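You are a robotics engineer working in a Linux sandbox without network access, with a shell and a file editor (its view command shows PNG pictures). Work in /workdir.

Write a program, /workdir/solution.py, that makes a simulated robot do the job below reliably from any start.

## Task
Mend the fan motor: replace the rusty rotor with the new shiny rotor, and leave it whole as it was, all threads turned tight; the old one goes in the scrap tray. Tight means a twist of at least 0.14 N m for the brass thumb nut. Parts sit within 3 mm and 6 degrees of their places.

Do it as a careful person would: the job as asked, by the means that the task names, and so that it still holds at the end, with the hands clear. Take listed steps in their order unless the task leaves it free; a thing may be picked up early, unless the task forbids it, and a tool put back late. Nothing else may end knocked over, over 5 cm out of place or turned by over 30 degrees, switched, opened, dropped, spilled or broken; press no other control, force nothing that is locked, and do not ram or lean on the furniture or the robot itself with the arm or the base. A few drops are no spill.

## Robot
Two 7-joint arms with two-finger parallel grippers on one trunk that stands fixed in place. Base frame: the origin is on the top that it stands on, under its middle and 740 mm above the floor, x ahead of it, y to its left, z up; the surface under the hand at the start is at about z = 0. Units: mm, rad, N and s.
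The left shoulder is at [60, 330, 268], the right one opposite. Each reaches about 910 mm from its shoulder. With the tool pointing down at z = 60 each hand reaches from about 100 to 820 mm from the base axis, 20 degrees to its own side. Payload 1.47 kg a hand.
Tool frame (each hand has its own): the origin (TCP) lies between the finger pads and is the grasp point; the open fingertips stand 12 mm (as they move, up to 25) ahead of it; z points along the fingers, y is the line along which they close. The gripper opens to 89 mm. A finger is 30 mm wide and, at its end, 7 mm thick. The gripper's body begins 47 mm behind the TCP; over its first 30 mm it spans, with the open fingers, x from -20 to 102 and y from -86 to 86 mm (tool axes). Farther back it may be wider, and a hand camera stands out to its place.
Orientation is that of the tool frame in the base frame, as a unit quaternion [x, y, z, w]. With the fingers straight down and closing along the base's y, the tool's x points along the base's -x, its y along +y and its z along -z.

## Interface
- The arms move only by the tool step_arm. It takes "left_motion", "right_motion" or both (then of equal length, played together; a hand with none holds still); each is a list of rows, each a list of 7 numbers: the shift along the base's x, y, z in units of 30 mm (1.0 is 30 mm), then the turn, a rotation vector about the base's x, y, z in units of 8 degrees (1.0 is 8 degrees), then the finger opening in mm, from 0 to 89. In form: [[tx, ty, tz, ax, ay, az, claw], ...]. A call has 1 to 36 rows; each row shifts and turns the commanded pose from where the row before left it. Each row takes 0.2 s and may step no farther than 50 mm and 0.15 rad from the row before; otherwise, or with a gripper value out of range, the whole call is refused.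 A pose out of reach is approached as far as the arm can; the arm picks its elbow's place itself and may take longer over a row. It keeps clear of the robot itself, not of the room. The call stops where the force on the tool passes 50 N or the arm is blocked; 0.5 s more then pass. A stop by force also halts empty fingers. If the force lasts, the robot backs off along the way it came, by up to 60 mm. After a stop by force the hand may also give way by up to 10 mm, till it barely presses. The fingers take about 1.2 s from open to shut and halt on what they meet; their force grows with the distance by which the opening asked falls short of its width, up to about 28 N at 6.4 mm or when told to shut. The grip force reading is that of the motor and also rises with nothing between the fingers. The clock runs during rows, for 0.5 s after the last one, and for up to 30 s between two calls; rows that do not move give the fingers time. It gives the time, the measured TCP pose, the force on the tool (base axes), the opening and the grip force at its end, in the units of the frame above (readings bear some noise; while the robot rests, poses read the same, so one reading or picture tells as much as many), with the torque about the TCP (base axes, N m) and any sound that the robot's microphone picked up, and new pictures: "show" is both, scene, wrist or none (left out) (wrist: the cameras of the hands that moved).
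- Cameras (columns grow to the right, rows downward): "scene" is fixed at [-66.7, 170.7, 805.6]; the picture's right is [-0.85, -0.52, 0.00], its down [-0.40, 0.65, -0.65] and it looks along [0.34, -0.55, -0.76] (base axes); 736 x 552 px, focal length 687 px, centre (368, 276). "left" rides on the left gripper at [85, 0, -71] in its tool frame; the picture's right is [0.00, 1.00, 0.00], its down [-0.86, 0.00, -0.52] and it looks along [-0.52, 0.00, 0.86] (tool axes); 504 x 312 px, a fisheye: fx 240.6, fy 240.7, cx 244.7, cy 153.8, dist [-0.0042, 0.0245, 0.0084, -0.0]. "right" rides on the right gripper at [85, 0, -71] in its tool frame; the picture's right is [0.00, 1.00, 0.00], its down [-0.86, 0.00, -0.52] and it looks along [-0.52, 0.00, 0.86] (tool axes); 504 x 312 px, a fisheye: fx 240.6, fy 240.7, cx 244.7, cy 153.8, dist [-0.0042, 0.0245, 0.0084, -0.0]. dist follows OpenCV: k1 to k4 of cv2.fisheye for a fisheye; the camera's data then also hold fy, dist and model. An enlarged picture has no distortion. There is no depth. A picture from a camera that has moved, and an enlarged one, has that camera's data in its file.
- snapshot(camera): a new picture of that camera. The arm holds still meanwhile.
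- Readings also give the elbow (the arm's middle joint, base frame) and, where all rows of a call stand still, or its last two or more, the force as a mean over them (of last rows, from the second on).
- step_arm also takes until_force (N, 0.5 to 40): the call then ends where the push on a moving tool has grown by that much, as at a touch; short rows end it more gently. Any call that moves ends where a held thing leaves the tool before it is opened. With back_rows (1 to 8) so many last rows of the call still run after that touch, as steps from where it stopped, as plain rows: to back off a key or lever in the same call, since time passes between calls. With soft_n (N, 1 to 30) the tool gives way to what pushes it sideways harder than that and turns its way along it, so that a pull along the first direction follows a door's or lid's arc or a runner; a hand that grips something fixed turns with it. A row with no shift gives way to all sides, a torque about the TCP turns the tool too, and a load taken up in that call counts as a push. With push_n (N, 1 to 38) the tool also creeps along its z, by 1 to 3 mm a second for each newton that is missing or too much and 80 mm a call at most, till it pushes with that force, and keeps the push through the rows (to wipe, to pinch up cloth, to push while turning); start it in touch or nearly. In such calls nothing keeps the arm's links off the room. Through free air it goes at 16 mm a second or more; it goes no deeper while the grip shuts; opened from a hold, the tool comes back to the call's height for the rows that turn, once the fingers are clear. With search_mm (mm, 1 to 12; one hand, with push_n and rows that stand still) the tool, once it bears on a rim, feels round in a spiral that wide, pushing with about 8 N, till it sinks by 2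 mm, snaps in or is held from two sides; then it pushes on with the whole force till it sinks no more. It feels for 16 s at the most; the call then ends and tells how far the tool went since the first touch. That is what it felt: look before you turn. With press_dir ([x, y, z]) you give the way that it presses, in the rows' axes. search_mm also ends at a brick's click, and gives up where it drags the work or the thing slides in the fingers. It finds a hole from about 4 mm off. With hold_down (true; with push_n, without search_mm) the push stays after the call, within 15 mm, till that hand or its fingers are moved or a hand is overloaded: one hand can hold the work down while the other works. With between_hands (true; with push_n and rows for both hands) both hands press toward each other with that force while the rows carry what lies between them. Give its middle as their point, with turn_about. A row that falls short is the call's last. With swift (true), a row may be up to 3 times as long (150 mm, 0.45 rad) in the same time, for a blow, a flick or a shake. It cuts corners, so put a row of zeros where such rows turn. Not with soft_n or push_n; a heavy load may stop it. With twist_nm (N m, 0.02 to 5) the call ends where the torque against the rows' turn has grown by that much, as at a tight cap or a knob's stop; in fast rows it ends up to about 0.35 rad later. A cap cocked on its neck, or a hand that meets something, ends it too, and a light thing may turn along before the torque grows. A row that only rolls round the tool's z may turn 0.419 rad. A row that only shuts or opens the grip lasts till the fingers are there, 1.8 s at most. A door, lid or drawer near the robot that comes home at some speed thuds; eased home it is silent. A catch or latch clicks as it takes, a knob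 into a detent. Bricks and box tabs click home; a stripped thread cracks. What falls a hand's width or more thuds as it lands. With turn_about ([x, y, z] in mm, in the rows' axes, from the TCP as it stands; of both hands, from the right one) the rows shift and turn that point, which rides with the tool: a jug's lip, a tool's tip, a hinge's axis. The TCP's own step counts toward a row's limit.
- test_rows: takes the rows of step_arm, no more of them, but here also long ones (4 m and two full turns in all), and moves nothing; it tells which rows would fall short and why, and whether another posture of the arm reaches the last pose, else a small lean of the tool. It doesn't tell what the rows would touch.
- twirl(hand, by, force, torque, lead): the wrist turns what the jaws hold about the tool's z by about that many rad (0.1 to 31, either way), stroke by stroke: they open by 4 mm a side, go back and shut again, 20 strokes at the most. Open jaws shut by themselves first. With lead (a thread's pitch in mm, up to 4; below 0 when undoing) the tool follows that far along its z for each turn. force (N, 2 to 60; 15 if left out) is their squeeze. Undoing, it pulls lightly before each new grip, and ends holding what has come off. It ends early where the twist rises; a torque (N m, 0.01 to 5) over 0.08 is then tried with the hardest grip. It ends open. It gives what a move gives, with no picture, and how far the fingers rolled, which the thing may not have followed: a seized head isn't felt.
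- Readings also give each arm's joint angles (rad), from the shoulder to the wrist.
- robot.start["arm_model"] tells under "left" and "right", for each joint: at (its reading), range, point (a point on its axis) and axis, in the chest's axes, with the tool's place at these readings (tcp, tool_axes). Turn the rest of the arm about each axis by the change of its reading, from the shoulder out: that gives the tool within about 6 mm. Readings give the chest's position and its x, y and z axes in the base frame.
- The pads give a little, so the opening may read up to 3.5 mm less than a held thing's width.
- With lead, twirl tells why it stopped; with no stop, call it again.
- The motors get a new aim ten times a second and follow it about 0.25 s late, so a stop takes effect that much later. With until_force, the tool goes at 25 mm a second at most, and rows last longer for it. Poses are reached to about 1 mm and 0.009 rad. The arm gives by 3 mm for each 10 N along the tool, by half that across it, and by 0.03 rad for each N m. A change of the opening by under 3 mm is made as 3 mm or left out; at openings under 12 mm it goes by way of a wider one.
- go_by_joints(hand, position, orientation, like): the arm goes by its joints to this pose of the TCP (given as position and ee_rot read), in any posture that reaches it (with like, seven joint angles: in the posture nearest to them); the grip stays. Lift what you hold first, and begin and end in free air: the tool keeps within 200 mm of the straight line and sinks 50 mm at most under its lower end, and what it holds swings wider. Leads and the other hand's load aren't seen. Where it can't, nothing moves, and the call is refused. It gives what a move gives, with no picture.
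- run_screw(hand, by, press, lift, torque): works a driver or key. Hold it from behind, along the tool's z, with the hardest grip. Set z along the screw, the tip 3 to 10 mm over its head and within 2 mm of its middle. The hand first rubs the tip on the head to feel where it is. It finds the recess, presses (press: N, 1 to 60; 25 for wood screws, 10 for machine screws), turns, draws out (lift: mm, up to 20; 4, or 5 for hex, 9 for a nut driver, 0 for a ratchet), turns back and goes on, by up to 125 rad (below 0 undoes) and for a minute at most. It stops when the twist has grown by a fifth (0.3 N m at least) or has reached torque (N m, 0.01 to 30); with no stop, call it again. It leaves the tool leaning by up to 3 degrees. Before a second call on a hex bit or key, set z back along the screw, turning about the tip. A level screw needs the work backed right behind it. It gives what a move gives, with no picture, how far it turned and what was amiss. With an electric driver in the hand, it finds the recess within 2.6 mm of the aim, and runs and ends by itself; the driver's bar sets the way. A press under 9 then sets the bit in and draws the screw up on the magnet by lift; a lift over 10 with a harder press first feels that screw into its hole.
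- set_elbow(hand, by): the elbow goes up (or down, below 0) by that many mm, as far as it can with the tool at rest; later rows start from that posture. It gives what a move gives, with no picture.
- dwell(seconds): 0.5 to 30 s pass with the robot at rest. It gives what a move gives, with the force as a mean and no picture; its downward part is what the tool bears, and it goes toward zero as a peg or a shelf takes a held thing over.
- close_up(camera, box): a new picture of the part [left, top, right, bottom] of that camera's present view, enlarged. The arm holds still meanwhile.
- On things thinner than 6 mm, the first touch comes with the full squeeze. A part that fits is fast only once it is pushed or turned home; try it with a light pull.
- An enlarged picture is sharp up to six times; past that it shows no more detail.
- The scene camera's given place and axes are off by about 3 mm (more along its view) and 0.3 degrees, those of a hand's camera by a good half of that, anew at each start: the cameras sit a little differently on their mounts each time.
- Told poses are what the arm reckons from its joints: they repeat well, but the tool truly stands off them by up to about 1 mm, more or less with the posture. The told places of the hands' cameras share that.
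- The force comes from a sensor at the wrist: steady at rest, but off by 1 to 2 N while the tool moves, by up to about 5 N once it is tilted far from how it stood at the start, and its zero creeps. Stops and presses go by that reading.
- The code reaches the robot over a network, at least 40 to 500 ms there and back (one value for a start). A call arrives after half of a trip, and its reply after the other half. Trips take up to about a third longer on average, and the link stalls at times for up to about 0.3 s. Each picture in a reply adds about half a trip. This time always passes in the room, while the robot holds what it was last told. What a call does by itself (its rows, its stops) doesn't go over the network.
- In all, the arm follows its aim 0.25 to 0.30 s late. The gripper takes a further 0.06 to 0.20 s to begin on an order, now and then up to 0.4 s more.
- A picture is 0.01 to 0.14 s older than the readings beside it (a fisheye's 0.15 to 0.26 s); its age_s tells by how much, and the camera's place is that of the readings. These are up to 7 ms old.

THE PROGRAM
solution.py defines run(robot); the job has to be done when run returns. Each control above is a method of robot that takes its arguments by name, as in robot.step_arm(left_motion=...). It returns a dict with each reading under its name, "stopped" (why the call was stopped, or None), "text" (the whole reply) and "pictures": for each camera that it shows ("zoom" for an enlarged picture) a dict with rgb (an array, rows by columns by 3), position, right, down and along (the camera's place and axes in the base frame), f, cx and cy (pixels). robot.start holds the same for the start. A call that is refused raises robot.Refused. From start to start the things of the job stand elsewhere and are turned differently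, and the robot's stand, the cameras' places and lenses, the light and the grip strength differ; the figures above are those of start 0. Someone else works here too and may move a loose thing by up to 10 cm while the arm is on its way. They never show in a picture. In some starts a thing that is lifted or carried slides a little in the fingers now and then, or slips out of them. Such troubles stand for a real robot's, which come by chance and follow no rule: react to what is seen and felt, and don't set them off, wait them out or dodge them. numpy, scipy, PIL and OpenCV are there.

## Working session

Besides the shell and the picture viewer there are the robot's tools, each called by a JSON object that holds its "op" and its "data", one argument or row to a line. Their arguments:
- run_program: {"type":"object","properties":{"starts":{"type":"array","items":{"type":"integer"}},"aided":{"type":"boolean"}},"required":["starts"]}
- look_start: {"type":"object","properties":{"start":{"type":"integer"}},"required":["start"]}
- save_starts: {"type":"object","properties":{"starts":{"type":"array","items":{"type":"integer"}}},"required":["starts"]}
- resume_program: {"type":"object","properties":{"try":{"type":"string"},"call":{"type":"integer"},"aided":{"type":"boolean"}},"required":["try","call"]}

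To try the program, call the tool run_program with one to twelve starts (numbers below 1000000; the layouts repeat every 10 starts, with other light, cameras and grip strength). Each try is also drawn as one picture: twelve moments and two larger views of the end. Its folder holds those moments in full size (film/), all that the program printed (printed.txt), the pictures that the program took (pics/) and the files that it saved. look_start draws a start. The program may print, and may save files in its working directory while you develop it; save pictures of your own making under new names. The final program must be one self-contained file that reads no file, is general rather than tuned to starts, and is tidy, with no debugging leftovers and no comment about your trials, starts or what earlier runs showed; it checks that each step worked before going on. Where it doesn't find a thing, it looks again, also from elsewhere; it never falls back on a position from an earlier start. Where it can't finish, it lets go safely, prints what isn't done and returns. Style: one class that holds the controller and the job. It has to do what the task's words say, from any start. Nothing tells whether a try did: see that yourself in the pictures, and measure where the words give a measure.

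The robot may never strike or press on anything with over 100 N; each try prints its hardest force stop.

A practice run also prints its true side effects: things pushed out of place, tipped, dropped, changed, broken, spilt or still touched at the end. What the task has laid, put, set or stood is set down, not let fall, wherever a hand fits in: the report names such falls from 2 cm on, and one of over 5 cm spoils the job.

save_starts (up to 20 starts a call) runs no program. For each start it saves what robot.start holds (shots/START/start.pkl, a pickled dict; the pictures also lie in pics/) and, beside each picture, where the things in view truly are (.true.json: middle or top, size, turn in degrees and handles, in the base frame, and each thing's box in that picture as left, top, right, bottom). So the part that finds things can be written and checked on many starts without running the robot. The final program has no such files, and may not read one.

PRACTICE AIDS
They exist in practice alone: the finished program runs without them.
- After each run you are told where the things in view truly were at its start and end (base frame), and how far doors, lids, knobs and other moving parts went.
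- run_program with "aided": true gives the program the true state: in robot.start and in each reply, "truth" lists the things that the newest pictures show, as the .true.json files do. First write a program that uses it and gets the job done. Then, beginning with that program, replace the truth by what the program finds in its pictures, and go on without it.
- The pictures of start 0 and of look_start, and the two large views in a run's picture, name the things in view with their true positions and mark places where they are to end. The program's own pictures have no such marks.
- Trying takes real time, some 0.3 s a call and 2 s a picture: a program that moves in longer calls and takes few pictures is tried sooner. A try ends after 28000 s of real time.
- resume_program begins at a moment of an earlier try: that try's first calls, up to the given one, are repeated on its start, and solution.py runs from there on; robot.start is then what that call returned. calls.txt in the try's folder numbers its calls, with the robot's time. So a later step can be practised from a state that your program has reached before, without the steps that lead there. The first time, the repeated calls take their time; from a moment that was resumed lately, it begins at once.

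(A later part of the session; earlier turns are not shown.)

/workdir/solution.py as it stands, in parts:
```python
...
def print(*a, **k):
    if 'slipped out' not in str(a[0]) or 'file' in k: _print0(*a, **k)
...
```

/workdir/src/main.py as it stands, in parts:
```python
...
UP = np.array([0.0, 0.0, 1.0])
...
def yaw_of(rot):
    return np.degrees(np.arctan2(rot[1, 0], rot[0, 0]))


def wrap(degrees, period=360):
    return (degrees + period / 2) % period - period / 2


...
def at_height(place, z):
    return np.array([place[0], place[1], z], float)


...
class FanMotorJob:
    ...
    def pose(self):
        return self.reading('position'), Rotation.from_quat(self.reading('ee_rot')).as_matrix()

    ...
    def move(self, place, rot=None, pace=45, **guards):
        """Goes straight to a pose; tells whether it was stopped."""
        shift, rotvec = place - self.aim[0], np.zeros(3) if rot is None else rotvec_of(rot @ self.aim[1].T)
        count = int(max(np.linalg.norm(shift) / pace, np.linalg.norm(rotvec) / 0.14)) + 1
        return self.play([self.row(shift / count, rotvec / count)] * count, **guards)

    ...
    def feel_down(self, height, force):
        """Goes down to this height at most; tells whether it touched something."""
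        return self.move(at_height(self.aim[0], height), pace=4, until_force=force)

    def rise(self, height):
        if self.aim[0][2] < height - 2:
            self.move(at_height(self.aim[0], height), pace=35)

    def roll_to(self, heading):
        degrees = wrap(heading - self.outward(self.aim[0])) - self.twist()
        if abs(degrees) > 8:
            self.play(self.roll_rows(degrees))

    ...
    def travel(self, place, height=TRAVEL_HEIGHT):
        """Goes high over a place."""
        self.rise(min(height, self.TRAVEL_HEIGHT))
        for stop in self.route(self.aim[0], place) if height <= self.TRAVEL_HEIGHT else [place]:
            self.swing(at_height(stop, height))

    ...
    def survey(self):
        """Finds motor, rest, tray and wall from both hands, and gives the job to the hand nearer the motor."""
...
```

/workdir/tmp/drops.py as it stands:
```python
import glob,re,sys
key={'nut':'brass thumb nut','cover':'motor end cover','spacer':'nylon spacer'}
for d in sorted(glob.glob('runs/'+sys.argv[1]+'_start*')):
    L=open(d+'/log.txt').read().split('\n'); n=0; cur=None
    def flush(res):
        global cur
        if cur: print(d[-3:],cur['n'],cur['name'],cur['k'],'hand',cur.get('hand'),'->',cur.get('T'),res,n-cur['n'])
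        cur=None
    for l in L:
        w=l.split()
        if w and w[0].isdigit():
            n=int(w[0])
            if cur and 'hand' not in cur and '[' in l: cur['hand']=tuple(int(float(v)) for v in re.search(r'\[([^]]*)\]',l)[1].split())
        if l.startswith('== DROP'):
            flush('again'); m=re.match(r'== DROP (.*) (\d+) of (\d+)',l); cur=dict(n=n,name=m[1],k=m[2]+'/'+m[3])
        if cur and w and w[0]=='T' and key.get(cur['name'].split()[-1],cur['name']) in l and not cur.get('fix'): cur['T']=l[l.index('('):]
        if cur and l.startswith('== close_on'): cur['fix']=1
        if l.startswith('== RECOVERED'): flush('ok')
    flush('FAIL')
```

```bash
cd /workdir && sed -n 960,1370p src/main.py
```

```text
                if self.insert(part, socket, (-8, 15)):
                    part.place = socket
                    return
                continue
            tcp, facing, _ = self.choose_spot(part)
            self.travel(tcp)
            self.roll_to(yaw_of(facing))
            self.reach(tcp + 45 * UP, facing, pace=35)
            if self.feel_down(tcp[2] - 15, 2.5) and self.pose()[0][2] < tcp[2] + 12:
                self.release()
                part.place[2] = part.spot[2]
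                return self.rise(self.TRAVEL_HEIGHT)
            self.clutter = KDTree([*self.clutter.data, at_height(tcp, 0)])
            self.make_room(part, tcp)
        raise RuntimeError(f'the {part.name} cannot be set down')

    def take_off(self, part):
        self.take_out(part)
        if not self.held:
            self.pick_up(part)
        self.put_aside(part)

    def sight_in_hand(self):
        """Measures how the held part is turned; gives how far it seems to have slid between the fingers."""
        part, (here, facing) = self.held, self.pose()
        part.place = gripped = here + facing @ self.hold[0]
        part.rot = yawed(yaw_of(facing @ self.hold[1]))
        self.sight(part, 6)
        self.hold = self.hold[0], facing.T @ part.rot
        return apart(part.place, gripped)

    def allow_for_slide(self):
        """Measures how far down between the fingers the held rotor now hangs."""
        here, facing = self.pose()
        foot = here + facing @ self.hold[0]
        view = self.look(foot + ROTOR_CORE * UP, 90)
        place, _, score = best_of(search(view, ROTOR, foot - slide * UP, 2.4, 0.8) for slide in range(0, 36, 2))
        if score > 0.45:
            self.hold[0][2] += max(foot[2] - place[2] - 4, 0)

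    def square_cover(self, clear):
        """Turns the held cover so that its ears are over the studs, at this height of the hand or above it."""
        self.sight_in_hand()
        error, depth = wrap(yaw_of(self.seat_of(self.cover)[1] @ self.cover.rot.T), 60), clear - self.aim[0][2]
        if abs(error) > (3 if depth > 10 else 1):
            self.lift(max(depth, 0))
            self.play(self.roll_rows(error))

    def insert(self, part, seat, depths):
        """Lowers the held part toward a seat and lets go if it bears within depths over it; tells whether it did."""
        if part.shape is NUT and self.sight_in_hand() > 2:
            return False
        if part is self.new_rotor:
            self.allow_for_slide()
        heading = yaw_of(self.seat_of(part)[1] @ self.hold[1].T) if part is self.cover else self.outward(seat)
        facing = pointing_down(heading)
        tcp, short = seat - facing @ self.hold[0], np.inf
        self.roll_to(heading)
        self.reach(at_height(tcp, self.TRAVEL_HEIGHT - 5), facing)
        self.reach(tcp + (part.entry + 15) * UP)
        for width in (3, 3, 0) if part.shape is NUT else (3, 4, 6, 0):
            if part is self.cover:
                self.square_cover(tcp[2] + 18)
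            self.feel_down(tcp[2] + depths[0] - 3, 4)
            short, before = self.pose()[0][2] - tcp[2], short
            if depths[0] < short < depths[1] and apart(self.pose()[0], tcp) < (4.5 if part.shape is NUT else 9):
                self.release()
                self.move(at_height(self.aim[0], self.LOOK_HEIGHT), pace=20)
                return True
            if short < depths[1] or not width:
                break
            if short > before - 1:
                self.lift(2)
                self.move(at_height(tcp, self.aim[0][2]), facing, until_force=6)
            self.play([self.row()] * 2, push_n=4, search_mm=width)
            self.move(self.aim[0] + 0.5 * UP)
        self.lift(part.entry + 15 - short)
        return False

    def is_seated(self, part):
        """Checks a part that is in the motor: the rotor by its height, the cover by its ears."""
        if part is self.new_rotor:
            raised = self.feel_shaft()
            return raised is not None and abs(raised) < 3
        if part is self.cover:
            place, rot = part.place, part.rot = self.seat_of(part)
            return self.sight(part, 4) and apart(part.place, place) < 2.5 and abs(yaw_of(part.rot @ rot.T)) < 4
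        return True

    def put_on(self, part):
        """Sets a part into its seat; a nut only onto the start of its thread."""
        for _ in range(5):
            if part.in_motor:
                self.take_off(part)
            self.pick_up(part)
            for _ in range(2):
                self.visit_motor()
                part.in_motor = self.insert(part, self.seat_of(part)[0], (2.5, 6.2) if part.shape is NUT else (-8, 8))
                if part.in_motor:
                    break
            else:
                self.put_aside(part)
            if part.in_motor and self.is_seated(part):
                return
        raise RuntimeError(f'the {part.name} does not go on')

    # ---- parts that have fallen

    def recover(self):
        """Frees the fingers after a slip, and notes where to look for the part first."""
        part, self.held, (here, facing) = self.held, None, self.pose()
        self.play([self.claw_row(part.opening), self.row()])
        self.straighten()
        part.place, part.rot = at_height(here, self.floor_at(here)), yawed(yaw_of(facing @ self.hold[1]))
        part.in_motor = apart(here, self.seat_of(part)[0]) < 40
        part.tilt, part.stray = 0, part.bore > 0 and not part.in_motor

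    def straighten(self):
        """Takes the hand up, and out of any lean."""
        self.rise(self.TRAVEL_HEIGHT)
        self.move(self.aim[0], pointing_down(yaw_of(self.aim[1])))

    def hover(self, tcp, facing, opening):
        """Brings the hand from above to a little over a grip."""
        self.claw = 0 if self.held else opening
        self.travel(tcp)
        self.roll_to(yaw_of(facing))
        self.reach(self.aim[0], facing)
        self.move(tcp + 45 * UP, until_force=8)

    def stray_grip(self, part, twists, alongs=(0,), leans=LEANS):
        """A grip at a stray part, with one of these twists against it and at one of these places along it; or None."""
        depth, grips = min(part.radius - 2, 12), []
        for along, twist, (lean, x) in product(alongs, twists, leans):
            facing = pointing_down(yaw_of(part.rot) + twist, lean)
            ahead = self.FINGERS + (depth - 15 * abs(facing[2, 0]) - x * facing[2, 0]) / facing[2, 2]
            grips.append((part.place + part.radius * UP + along * part.rot[:, 0] - facing @ (x, 0, ahead), facing,
                          part.opening if along else max(part.opening, 2.7 * part.radius)))
        return self.best_grip(part, grips, 2, -3)

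    def drag_free(self, part):
        """Drags a part that is hemmed in toward the open, under the tips of the shut fingers."""
        outward, top = self.outward(part.place), part.place + (2 * part.radius if part.tilt else part.height) * UP
        way = max((yawed(outward + twist)[:, 0] for twist in range(0, 360, 15)),
                  key=lambda way: self.room_round(part, part.place + [8 * way + UP]))
        facings = [turn(yawed(outward)[:, 1] * np.radians(lean)) @ pointing_down(outward + twist)
                   for lean, twist in product((0, 15, -25, -45), self.TWISTS)]
        grips = [(top + off * way - self.FINGERS * facing[:, 2], facing, 0) for off in (-4, 4, 12) for facing in facings]
        if part.place[2] < TRAY_RIM and (grip := self.best_grip(part, grips, 2, -4)):
            self.hover(*grip)
            if self.feel_down(grip[0][2] - 6, 2) and self.aim[0][2] < grip[0][2] + 7:
                self.move(self.aim[0] + 35 * way, pace=5, push_n=3)
            self.blocked.append(grip[:2])

    def rescue(self, part):
        """Brings a stray nut or spacer a step nearer to standing upright in the open."""
        part.stray = True
        if grip := self.stray_grip(part, (0, 180, *sorted(range(-165, 180, 15), key=lambda twist: twist % 90))):
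            self.hover(*grip)
        if grip and self.close_on(part, grip):
            toward = np.cos(np.radians(yaw_of(grip[1]) - yaw_of(part.rot)))
            top_rises = part.tilt == 180 or (abs(toward) if part is self.spacer else toward) > 0.95
            self.lay_down(part, min(lean_of(grip[1]) + part.tilt * top_rises, 66))
        else:
            self.straighten()
            self.drag_free(part)
        self.straighten()

    def rescue_rotor(self, rotor):
        """Lays a stray rotor down level; from there the shiny one is taken by its shaft and stood on its foot."""
        level = rotor is self.new_rotor and rotor.spot is not None and apart(rotor.place, rotor.spot) < 20
        raising = level and self.stray_grip(rotor, [0], [50], self.LEANS[1:2])
        if grip := raising or self.stray_grip(rotor, (0, 180), (0, 50, 70), self.LEANS[:3]):
            self.hover(*grip)
        if not (grip and self.close_on(rotor, grip)):
            self.straighten()
            self.drag_free(rotor)
        elif raising:
            rotor.tilt, rotor.spot = 0, None
            self.lay_down(rotor, 65, rotor.radius - ROTOR_CORE)
            rotor.stray = False
        else:
            self.lay_down(rotor, lean_of(grip[1]), rotor.height / 2 - ROTOR_CORE)
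            rotor.spot = rotor.place
        self.straighten()

    def lay_down(self, part, lean, along=0):
        """Lets the held part down with the hand leaned: the rusty rotor in the tray, any other on a free spot.

        The point that lies this far along the part from its thickest disc comes over the spot.
        """
        thickest = self.hold[0] + part.radius * self.hold[1][:, 2]
        point, opening = thickest + along * self.hold[1][:, 0], int(self.reading('opening')) + 15
        self.lift(25)
        self.straighten()
        if part is self.old_rotor:
            self.visit_tray()
            plans = [(at_height(self.tray[0], TRAY_FLOOR), pointing_down(yaw_of(self.tray[1]) + flip, lean))
                     for flip in (0, 180)]
        else:
            plans = [(spot, pointing_down(self.outward(spot) + side * twist, lean))
                     for spot, twist, side in product(self.free_spots(part)[::5], (90, 110, 70, 130, 50), (1, -1))]
        grips = [(spot + part.radius * UP - facing @ point, facing, opening) for spot, facing in plans]
        if not (grip := self.best_grip(part, grips, 10, -15)):
            raise RuntimeError(f'there is no room to lay the {part.name} down')
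        self.hover(*grip)
        self.feel_down(grip[0][2] - 6, 2.5)
        self.release()
        place = grip[0] + grip[1] @ thickest
        part.place = at_height(place, self.floor_at(place))

    # ---- the nuts

    def stroke_range(self, nut):
        """How far the hand can roll to either side at the nut."""
        tcp, middle = nut.place + nut.grip * UP, self.outward(nut.place)
        for half in (140, 120, 100, 80, 60):
            if self.in_reach(*((tcp, pointing_down(middle + twist)) for twist in (0, -half, 0, half))):
                return half
        raise RuntimeError(f'the hand cannot turn at the {nut.name}')

    def grip_on_stud(self, nut, height, way):
        """Grips a nut that sits this high over its seat, ready to turn it that way; gives the stroke, or 0."""
        nut.place = on_stud = self.seat_of(nut)[0] + height * UP
        self.claw = nut.opening
        self.reach(at_height(on_stud, self.LOOK_HEIGHT), pointing_down(self.outward(on_stud)), pace=25)
        half = self.stroke_range(nut)
        if not self.sight(nut, 4):
            return 0
        if nut.handled and apart(nut.place, on_stud) > 1.5:
            nut.place = on_stud
        self.remember_seat(nut)
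        self.roll_to(self.outward(nut.place) - way * half)
        self.tare()
        return 2 * way * half * self.close_on(nut)

    def stroke(self, nut, degrees, **guards):
        """Turns the nut, leading it along its thread; tells whether the turn was stopped."""
        lead = self.PITCH * degrees / 360 + np.sign(degrees) * self.PRELOAD
        self.held = nut
        return self.play([self.claw_row(0), self.row(lead * UP), *self.roll_rows(degrees), self.row()], **guards)

    def regrip(self, nut, twist):
        """Lets go of the nut, gives way to the side that it pushed to, and rolls to this twist of the wrist."""
        side_force = at_height(self.load(), 0)
        if np.linalg.norm(side_force) > 4:
            nut.place = nut.place + 0.2 * side_force
        self.held, shift = None, nut.place + nut.grip * UP - self.aim[0]
        self.play([self.claw_row(nut.opening - 2), self.row(shift), *self.roll_rows(twist - self.twist())])
        self.tare()

    def unscrew(self, nut):
        """Turns a nut till it no longer holds the hand down, and lifts it off, if it is on its stud."""
        for _ in range(3):
            self.visit_motor()
            degrees = self.grip_on_stud(nut, 3 * nut.handled, 1)
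            if degrees:
                break
        else:
            return
        for _ in range(int(11 * 360 / degrees)):
            self.stroke(nut, degrees)
            nut.place = nut.place + self.PITCH * degrees / 360 * UP
            if self.load()[2] > -1.6 and not self.move(self.aim[0] + 14 * UP, pace=3, until_force=5):
                return
            self.regrip(nut, -degrees / 2)
        raise RuntimeError(f'the {nut.name} does not come off')

    def run_down(self, nut):
        """Turns a nut down from the start of its thread; tells whether it went all the way and is tight."""
        degrees, turns = self.grip_on_stud(nut, nut.place[2] - NUT_SEAT, -1), 0
        for _ in range(int(13 * 360 / -degrees) if degrees else 0):
            stopped = self.stroke(nut, degrees, twist_nm=0.12)
            gain = (-degrees / 2 - self.twist()) / 360
            turns += gain
            nut.place[2] = max(nut.place[2] - self.PITCH * gain, NUT_SEAT + 1)
            if stopped and turns > 4 and self.tighten(nut):
                return True
            self.regrip(nut, -degrees / 2)
        return False

    def tighten(self, nut):
        """Turns a seated nut on in small steps; tells whether it took well over the twist asked for."""
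        self.regrip(nut, 45)
        self.play([self.claw_row(0), self.row()])
        twists = [0]
        while len(twists) < 20 and sorted(twists)[-2:][0] < 1.6 * self.TIGHT:
            self.play(self.roll_rows(-4), twist_nm=0.35)
            twists.append(self.load()[5])
        self.play([self.claw_row(nut.opening), self.row()])
        return sorted(twists)[-2] > 1.3 * self.TIGHT

    def screw_on(self, nut):
        for _ in range(3):
            self.put_on(nut)
            tight = self.run_down(nut)
            self.move(at_height(self.aim[0], self.LOOK_HEIGHT), pace=20)
            if tight:
                return
        raise RuntimeError(f'the {nut.name} does not get tight')

    # ---- the rusty rotor

    def stand_in_tray(self, rotor):
        """Sets the foot of the held rotor down at one end of the tray, a little aslant; gives the way that it leans."""
        place, rot = self.tray
        plans = [(sign * rot[:, 0], yaw_of(rot) + flip) for sign in (1, -1) for flip in (0, 180)]
        for way, heading in sorted(plans, key=lambda plan: abs(wrap(plan[1] - self.outward(place)))):
            facing = turn(np.cross(UP, way) * np.radians(10)) @ pointing_down(heading)
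            start, end = place - 60 * way + TRAY_FLOOR * UP - rotor.grip * facing[:, 2], place + 55 * way + 45 * UP
            path = [at_height(start, 200), start, end, at_height(end, 200)]
            if self.in_reach((self.aim[0], pointing_down(heading)), *((point, facing) for point in path)):
                self.roll_to(heading)
                self.reach(path[0], facing, pace=20)
                self.reach(start + 45 * UP, pace=25)
                if not self.feel_down(start[2] - 20, 1.5) or self.aim[0][2] > start[2] + 36:
                    raise RuntimeError('the floor of the tray is not where it should be')
                return way
        raise RuntimeError('the tray is out of reach')

    def lean_over(self, way):
        """Leads the top of the standing rotor down an arc, so that it pivots in the pads till it lies on its core."""
        length, lean = self.aim[0][2] - TRAY_FLOOR - 7, np.radians(np.arange(4, 81, 4))
        sin, cos = np.sin(lean), np.cos(lean)
        path = (np.outer(length * sin - np.interp(lean, (1, 1.4), (0, 12)), way)
                + np.outer(np.maximum(length * cos + 4 * sin, (length - 21) * cos + 22 * sin), UP))
        path += self.aim[0] - path[0]
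        for _ in range(6):
            ahead = path[np.argmin(np.linalg.norm(path - self.aim[0], axis=1)) + 1:]
            if not self.play([self.row(shift) for shift in np.diff([self.aim[0], *ahead], axis=0)], until_force=12):
                return
            path += 3 * way + UP

    def shows_in_tray(self, rotor):
        """Tells whether the rusty rotor is to be seen in the tray."""
        self.visit_tray()
        for twist in (0, 60, -60):
            self.roll_to(self.outward(self.tray[0]) + twist)
            place, _, score = search(self.look(self.tray[0], 220), LYING_ROTOR, self.tray[0], 80, 2, range(0, 180, 10))
            if score > 0.35 and outside(self.tray, TRAY_HALF, place) < 0:
                rotor.place, rotor.tilt = place, 90
                return True
        return False

    def scrap(self, rotor):
        """Lays the rotor in the tray, from the motor or from wherever it has fallen."""
        rotor.seat = self.new_rotor.seat = at_height(self.cover.seat[0], ROTOR_SEAT), np.eye(3)
        self.take_out(rotor)
        for _ in range(12):
            if not self.held:
                if not self.locate(rotor):
                    break
                if rotor.spot is not None and outside(self.tray, TRAY_HALF, rotor.place) < 0:
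                    return
                self.try_to_take(rotor)
            if self.held:
                self.visit_tray()
                self.lean_over(self.stand_in_tray(rotor))
                self.release()
                self.move(at_height(self.aim[0], 200), pace=25)
                rotor.spot = rotor.place = at_height(self.tray[0], TRAY_FLOOR)
            if rotor.spot is not None and self.shows_in_tray(rotor):
                return
        if not self.shows_in_tray(rotor):
            raise RuntimeError(f'the {rotor.name} does not get into the tray')

    # ---- the whole job

    def persist(self, step, part):
        """Runs a step, and takes it up again whenever the part slips out of the fingers."""
        for _ in range(8):
            try:
                return step(part)
            except InterruptedError as slip:
                print(slip)
                self.recover()
        raise RuntimeError(f'the {part.name} keeps slipping out of the fingers')

    def let_go(self):
        """Sets down what the hand still holds, where it is if it can go nowhere else, and takes the hand away."""
        with suppress(*self.troubles):
            if self.held and not self.held.stray:
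                self.put_aside(self.held)
        with suppress(*self.troubles):
            if self.held:
                self.feel_down(self.FINGERS + 2, 3)
                self.release()
        self.held = None
        self.play([self.claw_row(max(self.claw, self.cover.opening)), self.row()])
        self.rise(self.TRAVEL_HEIGHT)

    def run(self):
        steps = [('take off', self.take_off, part) for part in (*self.nuts, self.cover, self.spacer)]
        steps += [('scrap', self.scrap, self.old_rotor)]
        steps += [('fit', self.put_on, part) for part in (self.new_rotor, self.spacer, self.cover)]
        steps += [('screw on', self.screw_on, nut) for nut in reversed(self.nuts)]
        try:
            self.survey()
            self.calibrate()
            self.study_rest()
            self.plan_spots()
            while steps:
                self.persist(*steps[0][1:])
                del steps[0]
        except self.troubles as trouble:
            print(f'Stopped: {trouble}. Not done:', ', '.join(f'{verb} the {part.name}' for verb, _, part in steps))
        self.let_go()


def run(robot):
    FanMotorJob(robot).run()
```

```bash
cd /workdir && sed -n 665,702p runs/045_start161/log.txt | cut -c1-420; echo ......; sed -n 775,792p runs/045_start167/log.txt | cut -c1-300
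```

```text
   320 close_up [153, 0, 333, 180]
      -> best ([ 236.7  -323.61    4.  ] yaw0.0/tilt0.0 0.37 80 23.51) {80: 0.37, 90: 0.32}
      -> sight_stray => False
   321 go_b t541.0 r1050 [ 252.2 -336.7  280.4] yaw-2.2/tilt0.2 F [-0.2  0.4  0. ] T [-0.06 -0.04 -0.01] op 26.0 0.0 q3 0.00  
   323 close_up [109, 0, 378, 270]
      -> search arr48 [ 252. -337.    5.] 150 => ([ 132.  -244.5    5. ] yaw168.0/tilt0.0 0.83)
   324 go_b t544.2 r1056 [ 146.5 -225.9  280.4] yaw49.8/tilt0.1 F [-0.2  0.3  0. ] T [-0.06 -0.03  0.  ] op 26.0 0.1 q3 0.01  
== sight rusty rotor 12
   326 close_up [201, 65, 285, 149]
      -> search arr40 [ 132.  -244.5    0. ] 12 => ([ 141.6 -241.3    0. ] yaw168.0/tilt0.0 0.41)
      -> fit arr40 [ 141.6 -241.3    0. ] yaw168.0/tilt0.0 => ([ 141.28 -240.9     0.  ] yaw168.0/tilt0.0 [ 1.1  -0.14 -0.59  0.    0.    0.  ] 0.12)
      -> sight => False
== sight_stray rusty rotor 22 0.68
   327 close_up [156, 13, 330, 187]
      -> best ([ 133.91 -242.59    0.  ] yaw0.0/tilt0.0 0.95 90 168.30) {80: 0.9, 90: 0.95}
      -> sight_stray => True
      -> locate => True
== try_to_take rusty rotor
== rescue_rotor rusty rotor
== stray_grip rusty rotor (0 180) (0 50 70) ((0 -7) (-25 5) (0 7))
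   328 step1 t547.2 r1064 [ 147.1 -226.5  280.4] yaw49.8/tilt0.1 F [-0.2  0.5  0. ] T [-0.08 -0.03  0.  ] op 26.0 0.0 q3 0.01  
== drag_free rusty rotor
   329 test every row is in reach
== hover [ 140.74 -234.51   68.53] yaw80.7/tilt15.0 0
   330 go_b t548.5 r1067 [ 147.1 -226.5  280.4] yaw49.8/tilt0.1 F [-0.1  0.4  0. ] T [-0.06 -0.01  0.  ] op 26.0 0.1 q3 0.01  
   331 step2 t549.5 r1068 [ 147.2 -226.7  280.3] yaw80.8/tilt0.0 F [-0.1  0.5 -0.1] T [-0.08 -0.03  0.  ] op 0.0 22.7 q3 -0.08  
   332 step2 t550.5 r1070 [ 147.5 -226.1  280.3] yaw80.6/tilt14.9 F [-0.4  0.4  0.1] T [-0.05 -0.06  0.01] op 0.0 22.7 q3 -0.11  
   333 step4 t557.8 r1081 [ 140.8 -234.2  113.1] yaw80.6/tilt14.9 F [-0.1  0.5  0. ] T [-0.07 -0.03  0.01] op 0.0 22.4 q3 -0.18 {'until_force': 8} 
   334 step13 t561.1 r1087 [ 141.2 -234.    67.5] yaw80.7/tilt14.8 F [0.2 0.5 0.8] T [-0.06 -0.05  0.01] op 0.0 22.8 q3 -0.51 {'until_force': 2} stopped in row 13 (right hand): the force on the tool changed by as much as was asked; the commanded pose now lies on the row's line, as far along as the tool got
        T rusty rotor (112,-237,22,-101,90)
   335 step8 t563.0 r1091 [ 155.  -216.8   65.6] yaw80.8/tilt11.2 F [-0.8  1.3 -1.7] T [-0.16 -0.08  0.02] op 0.0 0.1 q3 -0.54 {'push_n': 3} stopped in row 7 (right hand): the force on the tool passed its limit at 108 N (the readings are from after the stop); the commanded pose is now the measured one
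        T fan motor body (192,-57,63,-90,0)
        T rusty rotor (112,-234,22,-101,90)
   336 step7 t565.8 r1095 [ 155.6 -218.1  280.4] yaw80.7/tilt11.7 F [-0.2  0.6  0. ] T [-0.08 -0.05  0.01] op 0.0 0.0 q3 -0.28  
   337 step2 t566.8 r1096 [ 155.7 -218.2  280.5] yaw80.3/tilt0.7 F [-0.2  0.6  0.2] T [-0.09 -0.04 -0.01] op 0.0 0.0 q3 -0.20  
== locate rusty rotor
   338 go_b t568.1 r1098 [ 147.3 -227.   279.4] yaw49.7/tilt0.1 F [-0.2  0.6  0.1] T [-0.1  -0.03  0.  ] op 0.0 0.1 q3 0.02  
== sight_stray rusty rotor 22 0.68
......
      -> best ([ 168.98 -568.25    0.  ] yaw0.0/tilt0.0 0.92 90 289.81) {80: 0.89, 90: 0.92}
      -> sight_stray => True
      -> locate => True
== stray_grip rusty rotor (0 180) (0 50 70) ((0 -7) (-25 5) (0 7))
   322 test every row is in reach
      -> stray_grip => ([ 195.49 -641.57   39.4 ] yaw-70.2/tilt0.0 26)
== hover [ 195.49 -641.57   39.4 ] yaw-70.2/tilt0.0 26
   323 go_b t592.8 r1167 [ 195.8 -641.5  280.5] yaw-66.5/tilt0.2 F [-1.3  0.1 -0.4] T [-0.03 -0.19  0.01] op 62.3 0.0 q3 0.00  
   324 step1 t594.3 r1169 [ 195.8 -641.5  280. ] yaw-70.0/tilt0.0 F [-1.1  0.3 -0.4] T [-0.04 -0.17  0.  ] op 25.5 0.1 q3 0.01  
   325 step5 t602.8 r1179 [ 194.8 -641.    83.8] yaw-70.0/tilt0.0 F [-1.2  0.1 -0.2] T [-0.02 -0.18  0.01] op 25.5 0.0 q3 -0.02 {'until_force': 8} 
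== close_on rusty rotor ([ 195.49 -641.57   39.4 ] yaw-70.2/tilt0.0 26)
   326 step1 t603.8 r1180 [ 194.9 -641.1   84.1] yaw-70.0/tilt0.2 F [-1.1  0.  -0.1] T [-0.01 -0.16  0.  ] op 25.5 0.0 q3 -0.02  
   327 step2 t606.2 r1184 [ 195.  -641.4   49.2] yaw-70.0/tilt0.2 F [-0.9  0.5 -0.3] T [-0.05 -0.13  0.  ] op 25.5 0.0 q3 -0.03 {'until_force': 4} stopped in row 2 (right hand): the force on the tool passed its limit at 50 N (the readings are from after the stop); the commanded pose is now the measu
   328 step2 t607.9 r1187 [ 195.  -641.4   49.2] yaw-70.0/tilt0.0 F [-0.8  0.5 -0.3] T [-0.07 -0.17 -0.02] op 7.6 28.3 q3 -0.03  
        T rusty rotor (177,-592,26,20,90)
      -> close_on => True
   329 step1 t609.6 r1189 [ 195.2 -641.2   74.4] yaw-70.0/tilt0.0 F [-1.3  0.3 -0.9] T [-0.03 -0.17 -0.01] op 7.1 27.2 q3 -0.03 {'until_force': 9} 
        T rusty rotor (178,-594,34,20,74)
```

```bash
cd /workdir && ls runs/045_start161 runs/045_start161/film | head -40; grep -n "^ *335 " runs/045_start161/log.txt | cut -c300-900; grep -n "T fan motor" runs/045_start161/log.txt | head; cat src/dev.py | head -120; cat zp.py
```

```text
runs/045_start161:
calls.txt
err.txt
film
film.png
hold.txt
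log.txt
pics
printed.txt
solution.py
states.pkl

runs/045_start161/film:
00_0s.png
01_38s.png
02_80s.png
03_139s.png
04_202s.png
05_281s.png
06_399s.png
07_547s.png
08_718s.png
09_888s.png
10_1042s.png
11_1159s.png
red one
1:        T fan motor body (190,-61,63,-91,0)
6:        T fan motor leaflet (422,-18,133,-80,0)
696:        T fan motor body (192,-57,63,-90,0)
998:        T fan motor leaflet (427,-18,133,-81,0)


# ======================= development wrapper (never in the final file) =======================
import functools, traceback, time as _time, pickle as _pickle
np.set_printoptions(precision=2, suppress=True, linewidth=250)
_LOG = open('log.txt', 'w', buffering=1)
def _w(*a): print(*a, file=_LOG)
def _f(x):
    if isinstance(x, SimpleNamespace): return getattr(x, 'name', 'view')
    if isinstance(x, np.ndarray):
        if x.shape == (3, 3): return 'yaw%.1f/tilt%.1f' % (yaw_of(x), np.degrees(np.arccos(min(1, abs(x[2, 2])))))
        return str(x) if x.size < 8 else 'arr%d' % len(x)
    if isinstance(x, (tuple, list)): return '(' + ' '.join(_f(v) for v in x) + ')' if len(x) < 8 else 'list%d' % len(x)
    if isinstance(x, (float, np.floating)): return '%.2f' % x
    return str(x)[:40]
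class _Proxy:
    def __init__(s, robot):
        s.r = robot; s.start = robot.start; s.Refused = robot.Refused; s.n = 0; s.truth = {}; s.job = None; s.t0 = _time.time()
        s.note_truth(robot.start)
    def note_truth(s, r):
        seen = {}
        for t in r.get('truth') or []:
            if 'centre' in t and t['name'] not in ('blue work t-shirt',):
                seen.setdefault(t['name'], []).append((*[int(v) for v in t['centre']], int(t.get('yaw', 0)), t.get('tilt')))
        for k, v in seen.items():
            if not set(v) <= set(s.truth.get(k, [])):
                _w('        T', k, ' '.join(str(x).replace(' ', '') for x in v)); s.truth[k] = v
    def __getattr__(s, name):
        def call(**kw):
            try: r = getattr(s.r, name)(**kw)
            except s.Refused as e:
                _w('      REFUSED', name, str(e)[:300]); raise
            s.n += 1; h = s.job.hand
            extra = {k: v for k, v in kw.items() if k in ('until_force', 'twist_nm', 'push_n', 'search_mm', 'box', 'by')}
            rows = kw.get(h + '_motion')
            if name == 'test_rows': _w('   %3d test' % s.n, r['text'][:160].replace('\n', ' '))
            elif name == 'dwell': pass
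            elif name in ('snapshot', 'close_up'): _w('   %3d' % s.n, name, kw.get('box', ''))
            else:
                R = Rotation.from_quat(r[h + '_ee_rot']).as_matrix()
                txt = [l for l in r['text'].split('\n') if not l.startswith(('left_', 'right_', 'chest', 't:', 'stops so far', 'truth')) and l.strip() and 'joints allow' not in l]
                _w('   %3d %s%s t%.1f r%.0f' % (s.n, name[:4], len(rows) if rows else '', r['t'], _time.time() - s.t0), np.array(r[h + '_position']), _f(R), 'F', np.array(r[h + '_contact_force']), 'T', np.array(r[h + '_ft_torque']), 'op', r[h + '_opening'], r[h + '_grip_force'], 'q3 %.2f' % r[h + '_joint angles'][2], extra or '', ' | '.join(txt)[:330])
            s.note_truth(r)
            return r
        return call
def _trace(fn, name, skip=0, enter=False):
    @functools.wraps(fn)
    def g(*a, **k):
        if enter: _w('==', name, *[_f(x) for x in a[skip:]])
        out = fn(*a, **k)
        if out is not None: _w('      ->', name, *([] if enter else [_f(x) for x in a[skip:][:3]]), '=>', _f(out))
        return out
    return g
_search0 = search; _search1 = _trace(search, 'search', 1)
import sys as _sys
def search(*a, **k): return (_search0 if _sys._getframe(1).f_code.co_name == '<genexpr>' else _search1)(*a, **k)
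_best0 = best_of
def best_of(ms):
    ms = list(ms); b = _best0(ms)
    _w('      -> best', _f(b), {t: round(max(m[2] for m in ms if m[3] == t), 2) for t in {m[3] for m in ms}} if len(b) > 3 else '')
    return b
fit = _trace(fit, 'fit', 1)
for _n in ('drag_free sight_stray rescue stray_grip lay_down rescue_rotor stand_in_socket shows_in_tray try_to_take take_out hover feel_shaft sight_in_hand square_cover is_seated stand_in_tray lean_over let_go visit_tray locate fetch insert put_on run_down take_off cover_is_on plan_spots grip_on_stud allow_for_slide make_room upright_grip survey calibrate study_rest choose_spot sight close_on release take_from_motor pick_up put_aside check_in_hand lower_into put_in_motor stroke_range unscrew screw_on tighten scrap visit_motor visit_rest recover'.split()):
    if hasattr(FanMotorJob, _n): setattr(FanMotorJob, _n, _trace(getattr(FanMotorJob, _n), _n, 1, True))
_note = FanMotorJob.note
def _note2(self, reply, aim=None):
    try: _note(self, reply, aim)
    finally:
        if aim is not None: _E.write('%d %s\n' % (self.robot.n, ' '.join('%.2f' % v for v in (*(self.pose()[0] - aim[0]), *np.degrees(rotvec_of(self.pose()[1] @ aim[1].T))))))
        if self.held is not None and self.hold is not None:
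            here, facing = self.pose(); p = here + facing @ self.hold[0]
            key = {'nut': 'brass thumb nut', 'cover': 'motor end cover', 'spacer': 'nylon spacer'}.get(self.held.name.split()[-1], self.held.name)
            ts = [t for t in reply.get('truth') or [] if t['name'] == key and 'centre' in t]
            if ts:
                t = min(ts, key=lambda t: np.linalg.norm(np.array(t['centre']) - p))
                _H.write('%d %s %s tilt %s\n' % (self.robot.n, self.held.name, np.round(facing.T @ (np.array(t['centre']) - p) + [0, 0, self.held.height / 2], 1), t.get('tilt')))
FanMotorJob.note = _note2
_E = open('err.txt', 'w', buffering=1); _H = open('hold.txt', 'w', buffering=1)
import copy as _copy
_STATES = {}; _RESUME = None
def _keep(name):
    fn = getattr(FanMotorJob, name)
    def g(self, *a, **k):
        _STATES.setdefault((self.robot.n, name, a[0].name if a else ''), _pickle.dumps({k_: v for k_, v in vars(self).items() if k_ not in ('robot', 'reply', 'troubles')}))
        return fn(self, *a, **k)
    setattr(FanMotorJob, name, g)
for _n in 'take_off put_aside scrap put_on pick_up insert run_down recover'.split(): _keep(_n)
def _slim(start):
    return {k: ({c: {**p, 'rgb': np.zeros(p['rgb'].shape, np.uint8)} for c, p in v.items()} if k == 'pictures' else v) for k, v in start.items() if k != 'truth'}
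def run(robot):
    p = _Proxy(robot); p.job = FanMotorJob(p)
    if _RESUME:
        import base64, zlib
        _, p.n, state, p.start = min(_pickle.loads(zlib.decompress(base64.b64decode(_RESUME))), key=lambda e: abs(e[0] - robot.start['t']))
        vars(p.job).update(_pickle.loads(state)); p.job.troubles = RuntimeError, InterruptedError, p.Refused
        fresh = FanMotorJob(p)
        for a, b in zip(p.job.parts, fresh.parts):
            for k, v in vars(b).items():
                if k not in ('place', 'rot', 'seat', 'spot', 'in_motor', 'handled', 'tilt', 'stray') or not hasattr(a, k): setattr(a, k, v)
    try: p.job.run()
    except Exception:
        _w(traceback.format_exc()); print(traceback.format_exc().strip().split('\n')[-1])
    print('calls', p.n, 't', p.job.reply['t'], 'real', round(_time.time() - p.t0))
    _pickle.dump((_STATES, _slim(p.start)), open('states.pkl', 'wb'))
"""zp.py run call [call..] -> paths of the pictures taken by these calls"""
import sys,re,glob
def pics(run):
    z=sorted(glob.glob(f'runs/{run}/pics/*zoom.png'),key=lambda p:int(p.split('/')[-1].split('_')[0]))
    n=[int(l.split()[0]) for l in open(f'runs/{run}/log.txt') if re.match(r'\s*\d+ close_up',l)]
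    return dict(zip(n,z))
def after(run,pat):
    """calls of the close_ups that precede log lines matching pat"""
    out=[];n=None
    for l in open(f'runs/{run}/log.txt'):
        if re.match(r'\s*\d+ close_up',l): n=int(l.split()[0])
        if re.search(pat,l): out.append((n,l))
    return out
if __name__=='__main__':
    P=pics(sys.argv[1]); print(*[P[int(c)] for c in sys.argv[2:]])
```

```bash
cd /workdir && for r in runs/0{3[5-9],4[0-5]}_start*; do grep -H -o "passed its limit at [0-9]* N" $r/log.txt 2>/dev/null; done | head -40
```

```text
runs/042_start158/log.txt:passed its limit at 50 N
runs/043_start159/log.txt:passed its limit at 50 N
runs/045_start161/log.txt:passed its limit at 108 N
runs/045_start167/log.txt:passed its limit at 50 N
```

```bash
cd /workdir && python tmp/drops.py 045 2>&1 | cut -c1-220 | head -80; cat ev.sh lg.sh; cat tmp/rs.py | head -40
```

```text
160 175 rusty rotor 5/7 hand (230, -562, 279) -> (238,-602,26,-165,90) ok 35
160 225 rusty rotor 5/7 hand (230, -565, 280) -> (271,-605,33,53,76) ok 35
160 275 rusty rotor 7/7 hand (231, -565, 280) -> (242,-619,30,38,82) ok 50
160 340 rusty rotor 6/7 hand (231, -565, 279) -> (257,-651,34,-155,74) ok 51
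160 406 shiny rotor 3/5 hand (207, -288, 279) -> (328,-177,22,-38,90) ok 164
161 167 rusty rotor 7/8 hand (249, -376, 279) -> (277,-430,31,-156,81) ok 51
161 233 rusty rotor 8/8 hand (249, -376, 280) -> (326,-386,35,-75,70) ok 55
161 303 rusty rotor 5/8 hand (252, -337, 279) -> (117,-215,22,-105,90) again 203
161 506 shiny rotor 2/4 hand (189, -61, 280) -> (297,-9,22,24,90) ok 169
162 147 rusty rotor 3/6 hand (267, -479, 279) -> (222,-383,22,-93,90) again 123
162 270 shiny rotor 1/6 hand (265, -168, 280) -> (235,-187,22,-15,90) FAIL 896
163 154 rusty rotor 2/6 hand (189, -316, 279) -> (168,-310,33,-80,65) ok 75
163 490 shiny rotor 1/6 hand (217, -21, 279) -> (212,-57,22,-9,90) FAIL 277
164 162 rusty rotor 2/6 hand (197, -83, 279) -> (187,-84,35,-42,62) again 110
164 272 shiny rotor 3/6 hand (231, 129, 280) -> (236,160,54,-131,33) FAIL 197
165 148 rusty rotor 7/7 hand (253, -562, 280) -> (250,-567,67,-150,0) ok 33
165 197 rusty rotor 3/7 hand (240, -476, 281) -> (214,-372,22,87,90) again 111
165 308 shiny rotor 2/5 hand (219, -222, 279) -> (228,-211,69,-88,28) FAIL 346
166 154 rusty rotor 6/7 hand (281, -551, 280) -> (270,-643,36,-166,70) ok 55
166 289 rusty rotor 3/7 hand (273, -475, 280) -> (318,-457,22,-108,90) ok 70
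166 374 rusty rotor 4/7 hand (278, -524, 280) -> (278,-547,26,-149,90) ok 35
166 424 shiny rotor 3/5 hand (251, -265, 280) -> (311,-131,22,-36,90) FAIL 358
167 146 rusty rotor 2/6 hand (202, -475, 279) -> (117,-438,22,143,90) ok 49
167 210 rusty rotor 1/6 hand (203, -438, 280) -> (39,-439,22,112,90) ok 53
167 278 rusty rotor 4/6 hand (199, -570, 274) -> (239,-590,26,45,90) ok 40
167 368 shiny rotor 1/5 hand (213, -237, 280) -> (215,-230,36,-117,59) FAIL 329
168 147 rusty rotor 5/5 hand (230, -517, 280) -> (267,-450,31,150,80) again 76
168 223 shiny rotor 4/6 hand (231, -303, 279) -> (123,-159,22,71,90) ok 131
169 238 rusty rotor 5/6 hand (169, -186, 279) -> (157,-262,33,-167,76) ok 208
169 1428 shiny rotor 2/5 hand (236, 84, 279) -> (366,141,22,6,90) ok 247
#!/bin/bash
# ev.sh rundir : compact list of notable events
python - "$1" <<'P'
import sys,re
n=0; out=[]
for l in open(f'runs/{sys.argv[1]}/log.txt'):
    w=l.split()
    if not w: continue
    if w[0].isdigit(): n=int(w[0])
    if w[0]=='==' and w[1] in('sight','insert','close_on','recover','tighten','grip_on_stud'): cur={w[1]:' '.join(w[2:5])[:18]}; last={**globals().get('last',{}),**cur}
    if w[0]=='==' and w[1]=='recover': out.append(f'{n}:SLIP {last["recover"]}')
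    if w[0]=='->' and w[-1]=='False': out.append(f'{n}:{w[1]}-({last.get(w[1],"").split("(")[0].strip()})')
    if 'search_mm' in l: out.append(f'{n}:spiral')
    if 'REFUSED' in l: out.append(f'{n}:REFUSED')
    if 'heard' in l: out.append(f'{n}:'+re.search(r'heard: \w+',l).group(0))
    if 'out of reach' in l and ' test ' not in l: out.append(f'{n}:short')
prev=None
for l in open(f'runs/{sys.argv[1]}/hold.txt'):
    m=re.match(r'(\d+) (.*) \[(.*)\] tilt (\w+)',l); v=[float(x) for x in m[3].split()]
    big=(abs(v[0])>2.2 or abs(v[1])>2.2 or abs(v[2])>2.5 or int(m[4])>3) and max(map(abs,v))<30 and 'rusty' not in m[2]
    if big and prev!=m[2]: out.append(f'{m[1]}:HOLD {m[2]} {v} t{m[4]}')
    prev=m[2] if big else None
print(sys.argv[1],' | '.join(sorted(out,key=lambda s:int(s.split(':')[0]))))
P
#!/bin/bash
# lg.sh run from-call to-call [exclude] [width]
awk -v a=$2 -v b=$3 '{ if ($1 ~ /^[0-9]+$/) n=$1; if (n>=a && n<=b) print }' runs/$1/log.txt | sed -E "s/ +/ /g; s/\[ /[/g; s/ \]/]/g; s/ r[0-9]+ / /; s/ t[0-9]+\.[0-9] / /; s/ q3 [-0-9.]+//; s/stopped in row ([0-9]+) \((right|left) hand\): the force on the tool changed.*/TOUCH\1/; s/\{'until_force': ([0-9.]+)\}/uf\1/; s/\/tilt0.0//g; s/brass thumb //; s/motor end //" | grep -v -E "${4:-^$}" | cut -c1-${5:-170}
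"""rs.py RUN from to : compact story of a recovery"""
import sys,re
run,a,b=sys.argv[1],int(sys.argv[2]),int(sys.argv[3]); n=0; out=[]; lastT={}
def nums(s): return re.sub(r'(-?\d+)\.\d*(?=[\s\]/)]|$)',r'\1',re.sub(r'\s+',' ',s)).replace('[ ','[').replace(' ]',']')
prev=''
for l in open(f'runs/{run}/log.txt'):
    w=l.split()
    if not w: continue
    if w[0].isdigit(): n=int(w[0])
    if not a<=n<=b: continue
    if w[0]=='==' and w[1] in('locate','lay_down','recover','DROP','drag_free','RECOVERED'): out.append(f'\n{n}:{w[1]}'+(' '+w[-1] if w[1]=='lay_down' else ''))
    elif w[:2]==['->','best'] : prev=l
    elif w[:2]==['->','sight_stray']:
        m=re.search(r'\((\[.*\]) yaw\S+ (\S+) (\S+) (\S+)\)',prev); out.append(f'{n}:stray{"+" if w[-1]=="True" else "-"}{nums(m[1])}{m[2]}'+(f' t{m[3]} y{float(m[4]):.0f}' if w[-1]=='True' else ''))
    elif w[:2]==['->','sight'] and w[-1]=='True': out.append('sight+')
    elif w[:2]==['->','stray_grip'] or w[:2]==['->','upright_grip']: out.append(w[1][0]+'grip'+nums(l.split('=>')[1]).strip())
    elif w[:2]==['->','close_on']: out.append('close'+('+' if w[-1]=='True' else '-'))
    elif w[0].isdigit() and w[1]=='test' and 'every row' not in l: out.append('x')
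    elif w[0].isdigit() and 'stopped in' in l: out.append('touch@%d'%float(re.search(r'\[([^]]*)\]',l)[1].split()[2]))
    elif w[0]=='T':
        k=l.split('(')[0]; v=set(re.findall(r'\([^)]*\)',l)); new=v-lastT.get(k,set()); first=k not in lastT; lastT[k]=v
        new=[x for x in new if int(x.split(',')[2])<45 or 'leaflet' in k or 'body' in k]
        if new and (not first or len(sys.argv)>4): out.append('T'+w[2][:4]+''.join(new))
print(' '.join(out).replace('x x','xx').replace('x x','xx'))
```

View /workdir/runs/045_start161/film/07_547s.png

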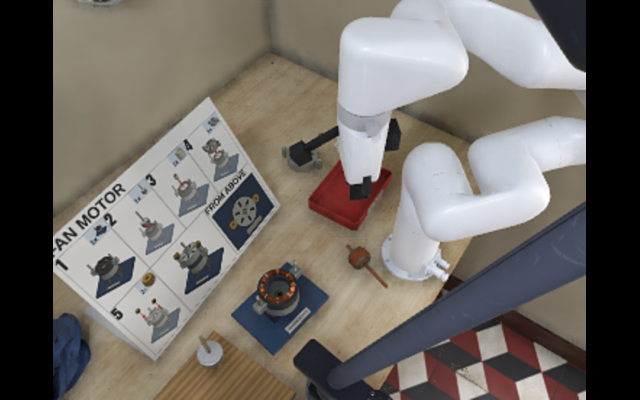

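```bash
cd /workdir && for a in "160 340 392" "163 154 232" "167 278 345" "169 238 450"; do set -- $a; echo "#### $1"; python tmp/rs.py 045_start$1 $2 $3 | cut -c1-420; done
```

```text
#### 160

340:DROP Troto(257,-651,34,-155,74) 
342:recover 
344:locate 348:stray-[212 -583 4]0.24 357:stray-[210 -585 4]0.23 364:stray+[238 -633 4]0.80 t90 y-41 sgrip([293 -681 43] yaw-40/tilt25 26) Troto(257,-650,34,-153,74) close+ 
372:lay_down 23.50 touch@87 Troto(217,-608,30,152,82) 
391:RECOVERED 
391:locate
#### 163

154:DROP Troto(168,-310,33,-80,65) 
156:recover 
158:locate 162:stray+[172 -295 4]0.69 t90 y243 
163:drag_free 
164:locate 167:stray+[173 -291 0]0.83 t80 y248 
168:drag_free 
169:locate 172:stray+[173 -289 0]0.80 t80 y249 
173:drag_free 
174:locate 177:stray+[175 -289 0]0.84 t80 y247 
178:drag_free 
179:locate 182:stray+[175 -289 0]0.77 t80 y247 
183:drag_free 
184:locate 187:stray+[175 -293 0]0.74 t80 y247 
188:drag_free 
189:locate 192:stray+[173 -293 0]0.84 t90 y245 
193:drag_free 
194:locate 197:stray+[171 -293 0]0.83 t90 y245 
198:drag_free 
199:locate 202:stray+[171 -295 0]0.82 t90 y245 
203:drag_free 
204:locate 207:stray+[175 -289 0]0.85 t80 y248 
208:drag_free 
209:locate 212:stray+[175 -287 0]0.80 t90 y247 
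213:drag_free 
214:locate 217:stray+[175 -289 0]0.80 t80 y247 
218:drag_free 
229:RECOVERED 
229:locate 232:stray-[161 -347 0]0.57
#### 167

278:DROP Troto(239,-590,26,45,90) 
280:recover 
283:locate 287:stray+[220 -572 4]0.92 t90 y-44 sgrip([222 -574 43] yaw-43/tilt25 59) Troto(239,-591,26,46,90) close+ 
295:lay_down 23.50 touch@43 Troto(211,-580,26,7,90) Troto(204,-583,26,20,90) Troto(178,-592,26,20,90) 
318:RECOVERED 
318:locate 321:stray+[168 -568 0]0.92 t90 y290 sgrip([195 -641 39] yaw-70/tilt0 26) touch@49 Troto(177,-592,26,20,90) close+ Troto(178,-594,34,20,74) touch@186 Troto(196,-622,30,18,83) 
330:recover 
333:locate 337:stray-[200 -624 4]0.54
#### 169

238:DROP Troto(157,-262,33,-167,76) 
240:recover 
242:locate 246:stray-[186 -199 4]0.29 255:stray-[159 -184 4]0.31 262:stray-[195 -98 4]0.51 266:stray-[200 -99 4]0.52 270:stray-[133 -118 4]0.52 277:stray-[234 48 91]0.58 281:stray-[235 13 91]0.47 285:stray-[233 47 91]0.52 292:stray-[141 -116 4]0.50 296:stray-[195 -100 4]0.50 300:stray-[128 -115 4]0.48 307:stray-[234 -151 4]0.48 311:stray-[233 -226 0]0.51 315:stray-[231 -196 0]0.51 322:stray-[295 40 0]0.58 326:stray-[
446:RECOVERED 
446:locate 450:stray+[160 -238 0]0.88 t90 y259 
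450:locate
```

```bash
cd /workdir && cat > tmp/t_guard.py <<'E'

def run(robot):
    job = FanMotorJob(robot)
    job.survey()
    m = job.motor[0]
    print('motor', m, yaw_of(job.motor[1]))
    for guards, pace in (({'push_n': 3, 'until_force': 6}, 4), ({'push_n': 3, 'soft_n': 6}, 4)):
        way = job.motor[1][:, 0] * (1 if job.motor[1][1, 0] > 0 else -1)
        p = m - way * (80 + 15 + 18)
        job.claw = 0
        job.travel(p)
        job.roll_to(yaw_of(job.motor[1]) - 90 if abs(wrap(yaw_of(job.motor[1]) - 90)) < 90 else yaw_of(job.motor[1]) + 90)
        job.move(at_height(p, 60), until_force=8)
        print(job.feel_down(20, 2), job.pose()[0])
        t = job.reply['t']
        try:
            print(job.move(job.aim[0] + 40 * way, pace=pace, **guards), job.pose()[0], job.reply['t'] - t)
            print(job.reply['text'][:700])
        except robot.Refused as e:
            print('refused', e)
        job.move(job.aim[0] - 10 * way + 10 * UP)
        job.rise(280)
E
cat src/main.py tmp/t_guard.py > solution.py
```

```text
(no output)
```

{"op": "run_program", "data": {
  "starts": [161],
  "aided": true
}}

```text
start 161: the program ran to its end; ended at 56 s after 23 calls; force stops 0; side effects: none; picture: runs/046_start161/film.png
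truly, at the start (base frame, mm): fan motor body middle [190.0, -61.0, 63.0], turned -91.0 degrees; shiny rotor middle [203.0, 101.0, 75.0], turned -85.0 degrees; motor end cover middle [190.0, -61.0, 111.0], turned -91.0 degrees; brass thumb nut middle [191.0, -13.0, 122.0], turned -91.0 degrees; brass thumb nut middle [188.0, -109.0, 122.0], turned -91.0 degrees; rusty rotor middle [190.0, -61.0, 103.0], turned -91.0 degrees; scrap tray top [250.0, -376.0, 4.0], turned -84.0 degrees; fan motor leaflet middle [422.0, -18.0, 133.0], turned -80.0 degrees; scrap tray middle [250.0, -376.0, 16.0], turned -84.0 degrees; motor parts rest middle [143.0, 151.0, 15.0], turned -85.0 degrees
truly, at the end (base frame, mm): fan motor body middle [190.0, -28.0, 63.0], turned -91.0 degrees; shiny rotor middle [203.0, 103.0, 75.0], turned -85.0 degrees; motor end cover middle [190.0, -28.0, 111.0], turned -91.0 degrees; brass thumb nut middle [190.0, 20.0, 122.0], turned -91.0 degrees; brass thumb nut middle [190.0, -76.0, 123.0], turned -90.0 degrees; rusty rotor middle [190.0, -29.0, 103.0], turned -91.0 degrees; scrap tray top [250.0, -376.0, 4.0], turned -84.0 degrees; fan motor leaflet middle [422.0, -18.0, 133.0], turned -80.0 degrees; scrap tray middle [250.0, -376.0, 16.0], turned -84.0 degrees; blue work t-shirt middle [436.0, 358.0, 43.0], its own corners (two of the hem, then the upper outer ends) [[560.0, 302.0, 2.0], [442.0, 360.0, 1.0], [454.0, 491.0, 1.0], [456.0, 248.0, 1.0]], the middle of its top edge [316.0, 379.0, 4.0], 14% lying open; motor parts rest middle [144.0, 154.0, 15.0], turned -85.0 degrees
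motor [185.72688858 -57.2137925    0.        ] 88.71333999324378
True [ 183.9 -170.4   90.7]
True [ 183.8 -170.2   90.6] 0.9000000000000021
t: 28.6
left_position: [360.5, 483.4, 419.9]
left_ee_rot: [0.972, 0.234, -0.001, 0.002]
left_contact_force: [0.4, 0.1, 0.1]
left_ft_torque: [-0.01, 0.05, 0.0]
left_opening: 88.8
left_grip_force: 0.0
left_joint angles: [-0.45, -0.419, -0.017, 1.895, -0.003, 1.67, 0.007]
left_elbow: [-4.9, 299.9, 557.0]
right_position: [183.8, -170.2, 90.6]
right_ee_rot: [1.0, -0.012, 0.003, -0.007]
right_contact_force: [0.0, 0.2, 0.0]
right_ft_torque: [-0.03, 0.0, 0.01]
right_opening: 0.0
right_grip_force: 21.5
right_joint angles: [1.674, -1.246, -0.995, 3.058, -0.979, 1.279, 1.627]
right_elbow: [131.0, -592.1, 389.2]
right joints allow a turn about the tool's z of: [2.443, -4.887]
chest position: [-0.1, -0.2
True [ 183.1 -169.9   24.2]
False [ 183.7 -135.6   24.1] 2.799999999999997
t: 52.8
left_position: [360.5, 483.4, 419.9]
left_ee_rot: [0.972, 0.234, -0.001, 0.002]
left_contact_force: [0.2, 0.0, 0.0]
left_ft_torque: [0.01, 0.03, 0.0]
left_opening: 88.8
left_grip_force: 0.1
left_joint angles: [-0.45, -0.421, -0.017, 1.895, -0.003, 1.669, 0.007]
left_elbow: [-4.9, 299.9, 557.0]
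right_position: [183.7, -135.6, 24.1]
right_ee_rot: [1.0, -0.018, -0.001, -0.005]
right_contact_force: [1.8, -16.5, 2.6]
right_ft_torque: [0.37, 0.0, -0.15]
right_opening: 0.0
right_grip_force: 21.3
right_joint angles: [2.04, -0.983, -1.44, 2.979, -1.339, 1.002, 1.887]
right_elbow: [215.0, -520.0, 436.1]
right joints allow a turn about the tool's z of: [2.269, -4.887]
chest position: [-0.1, -0.
```

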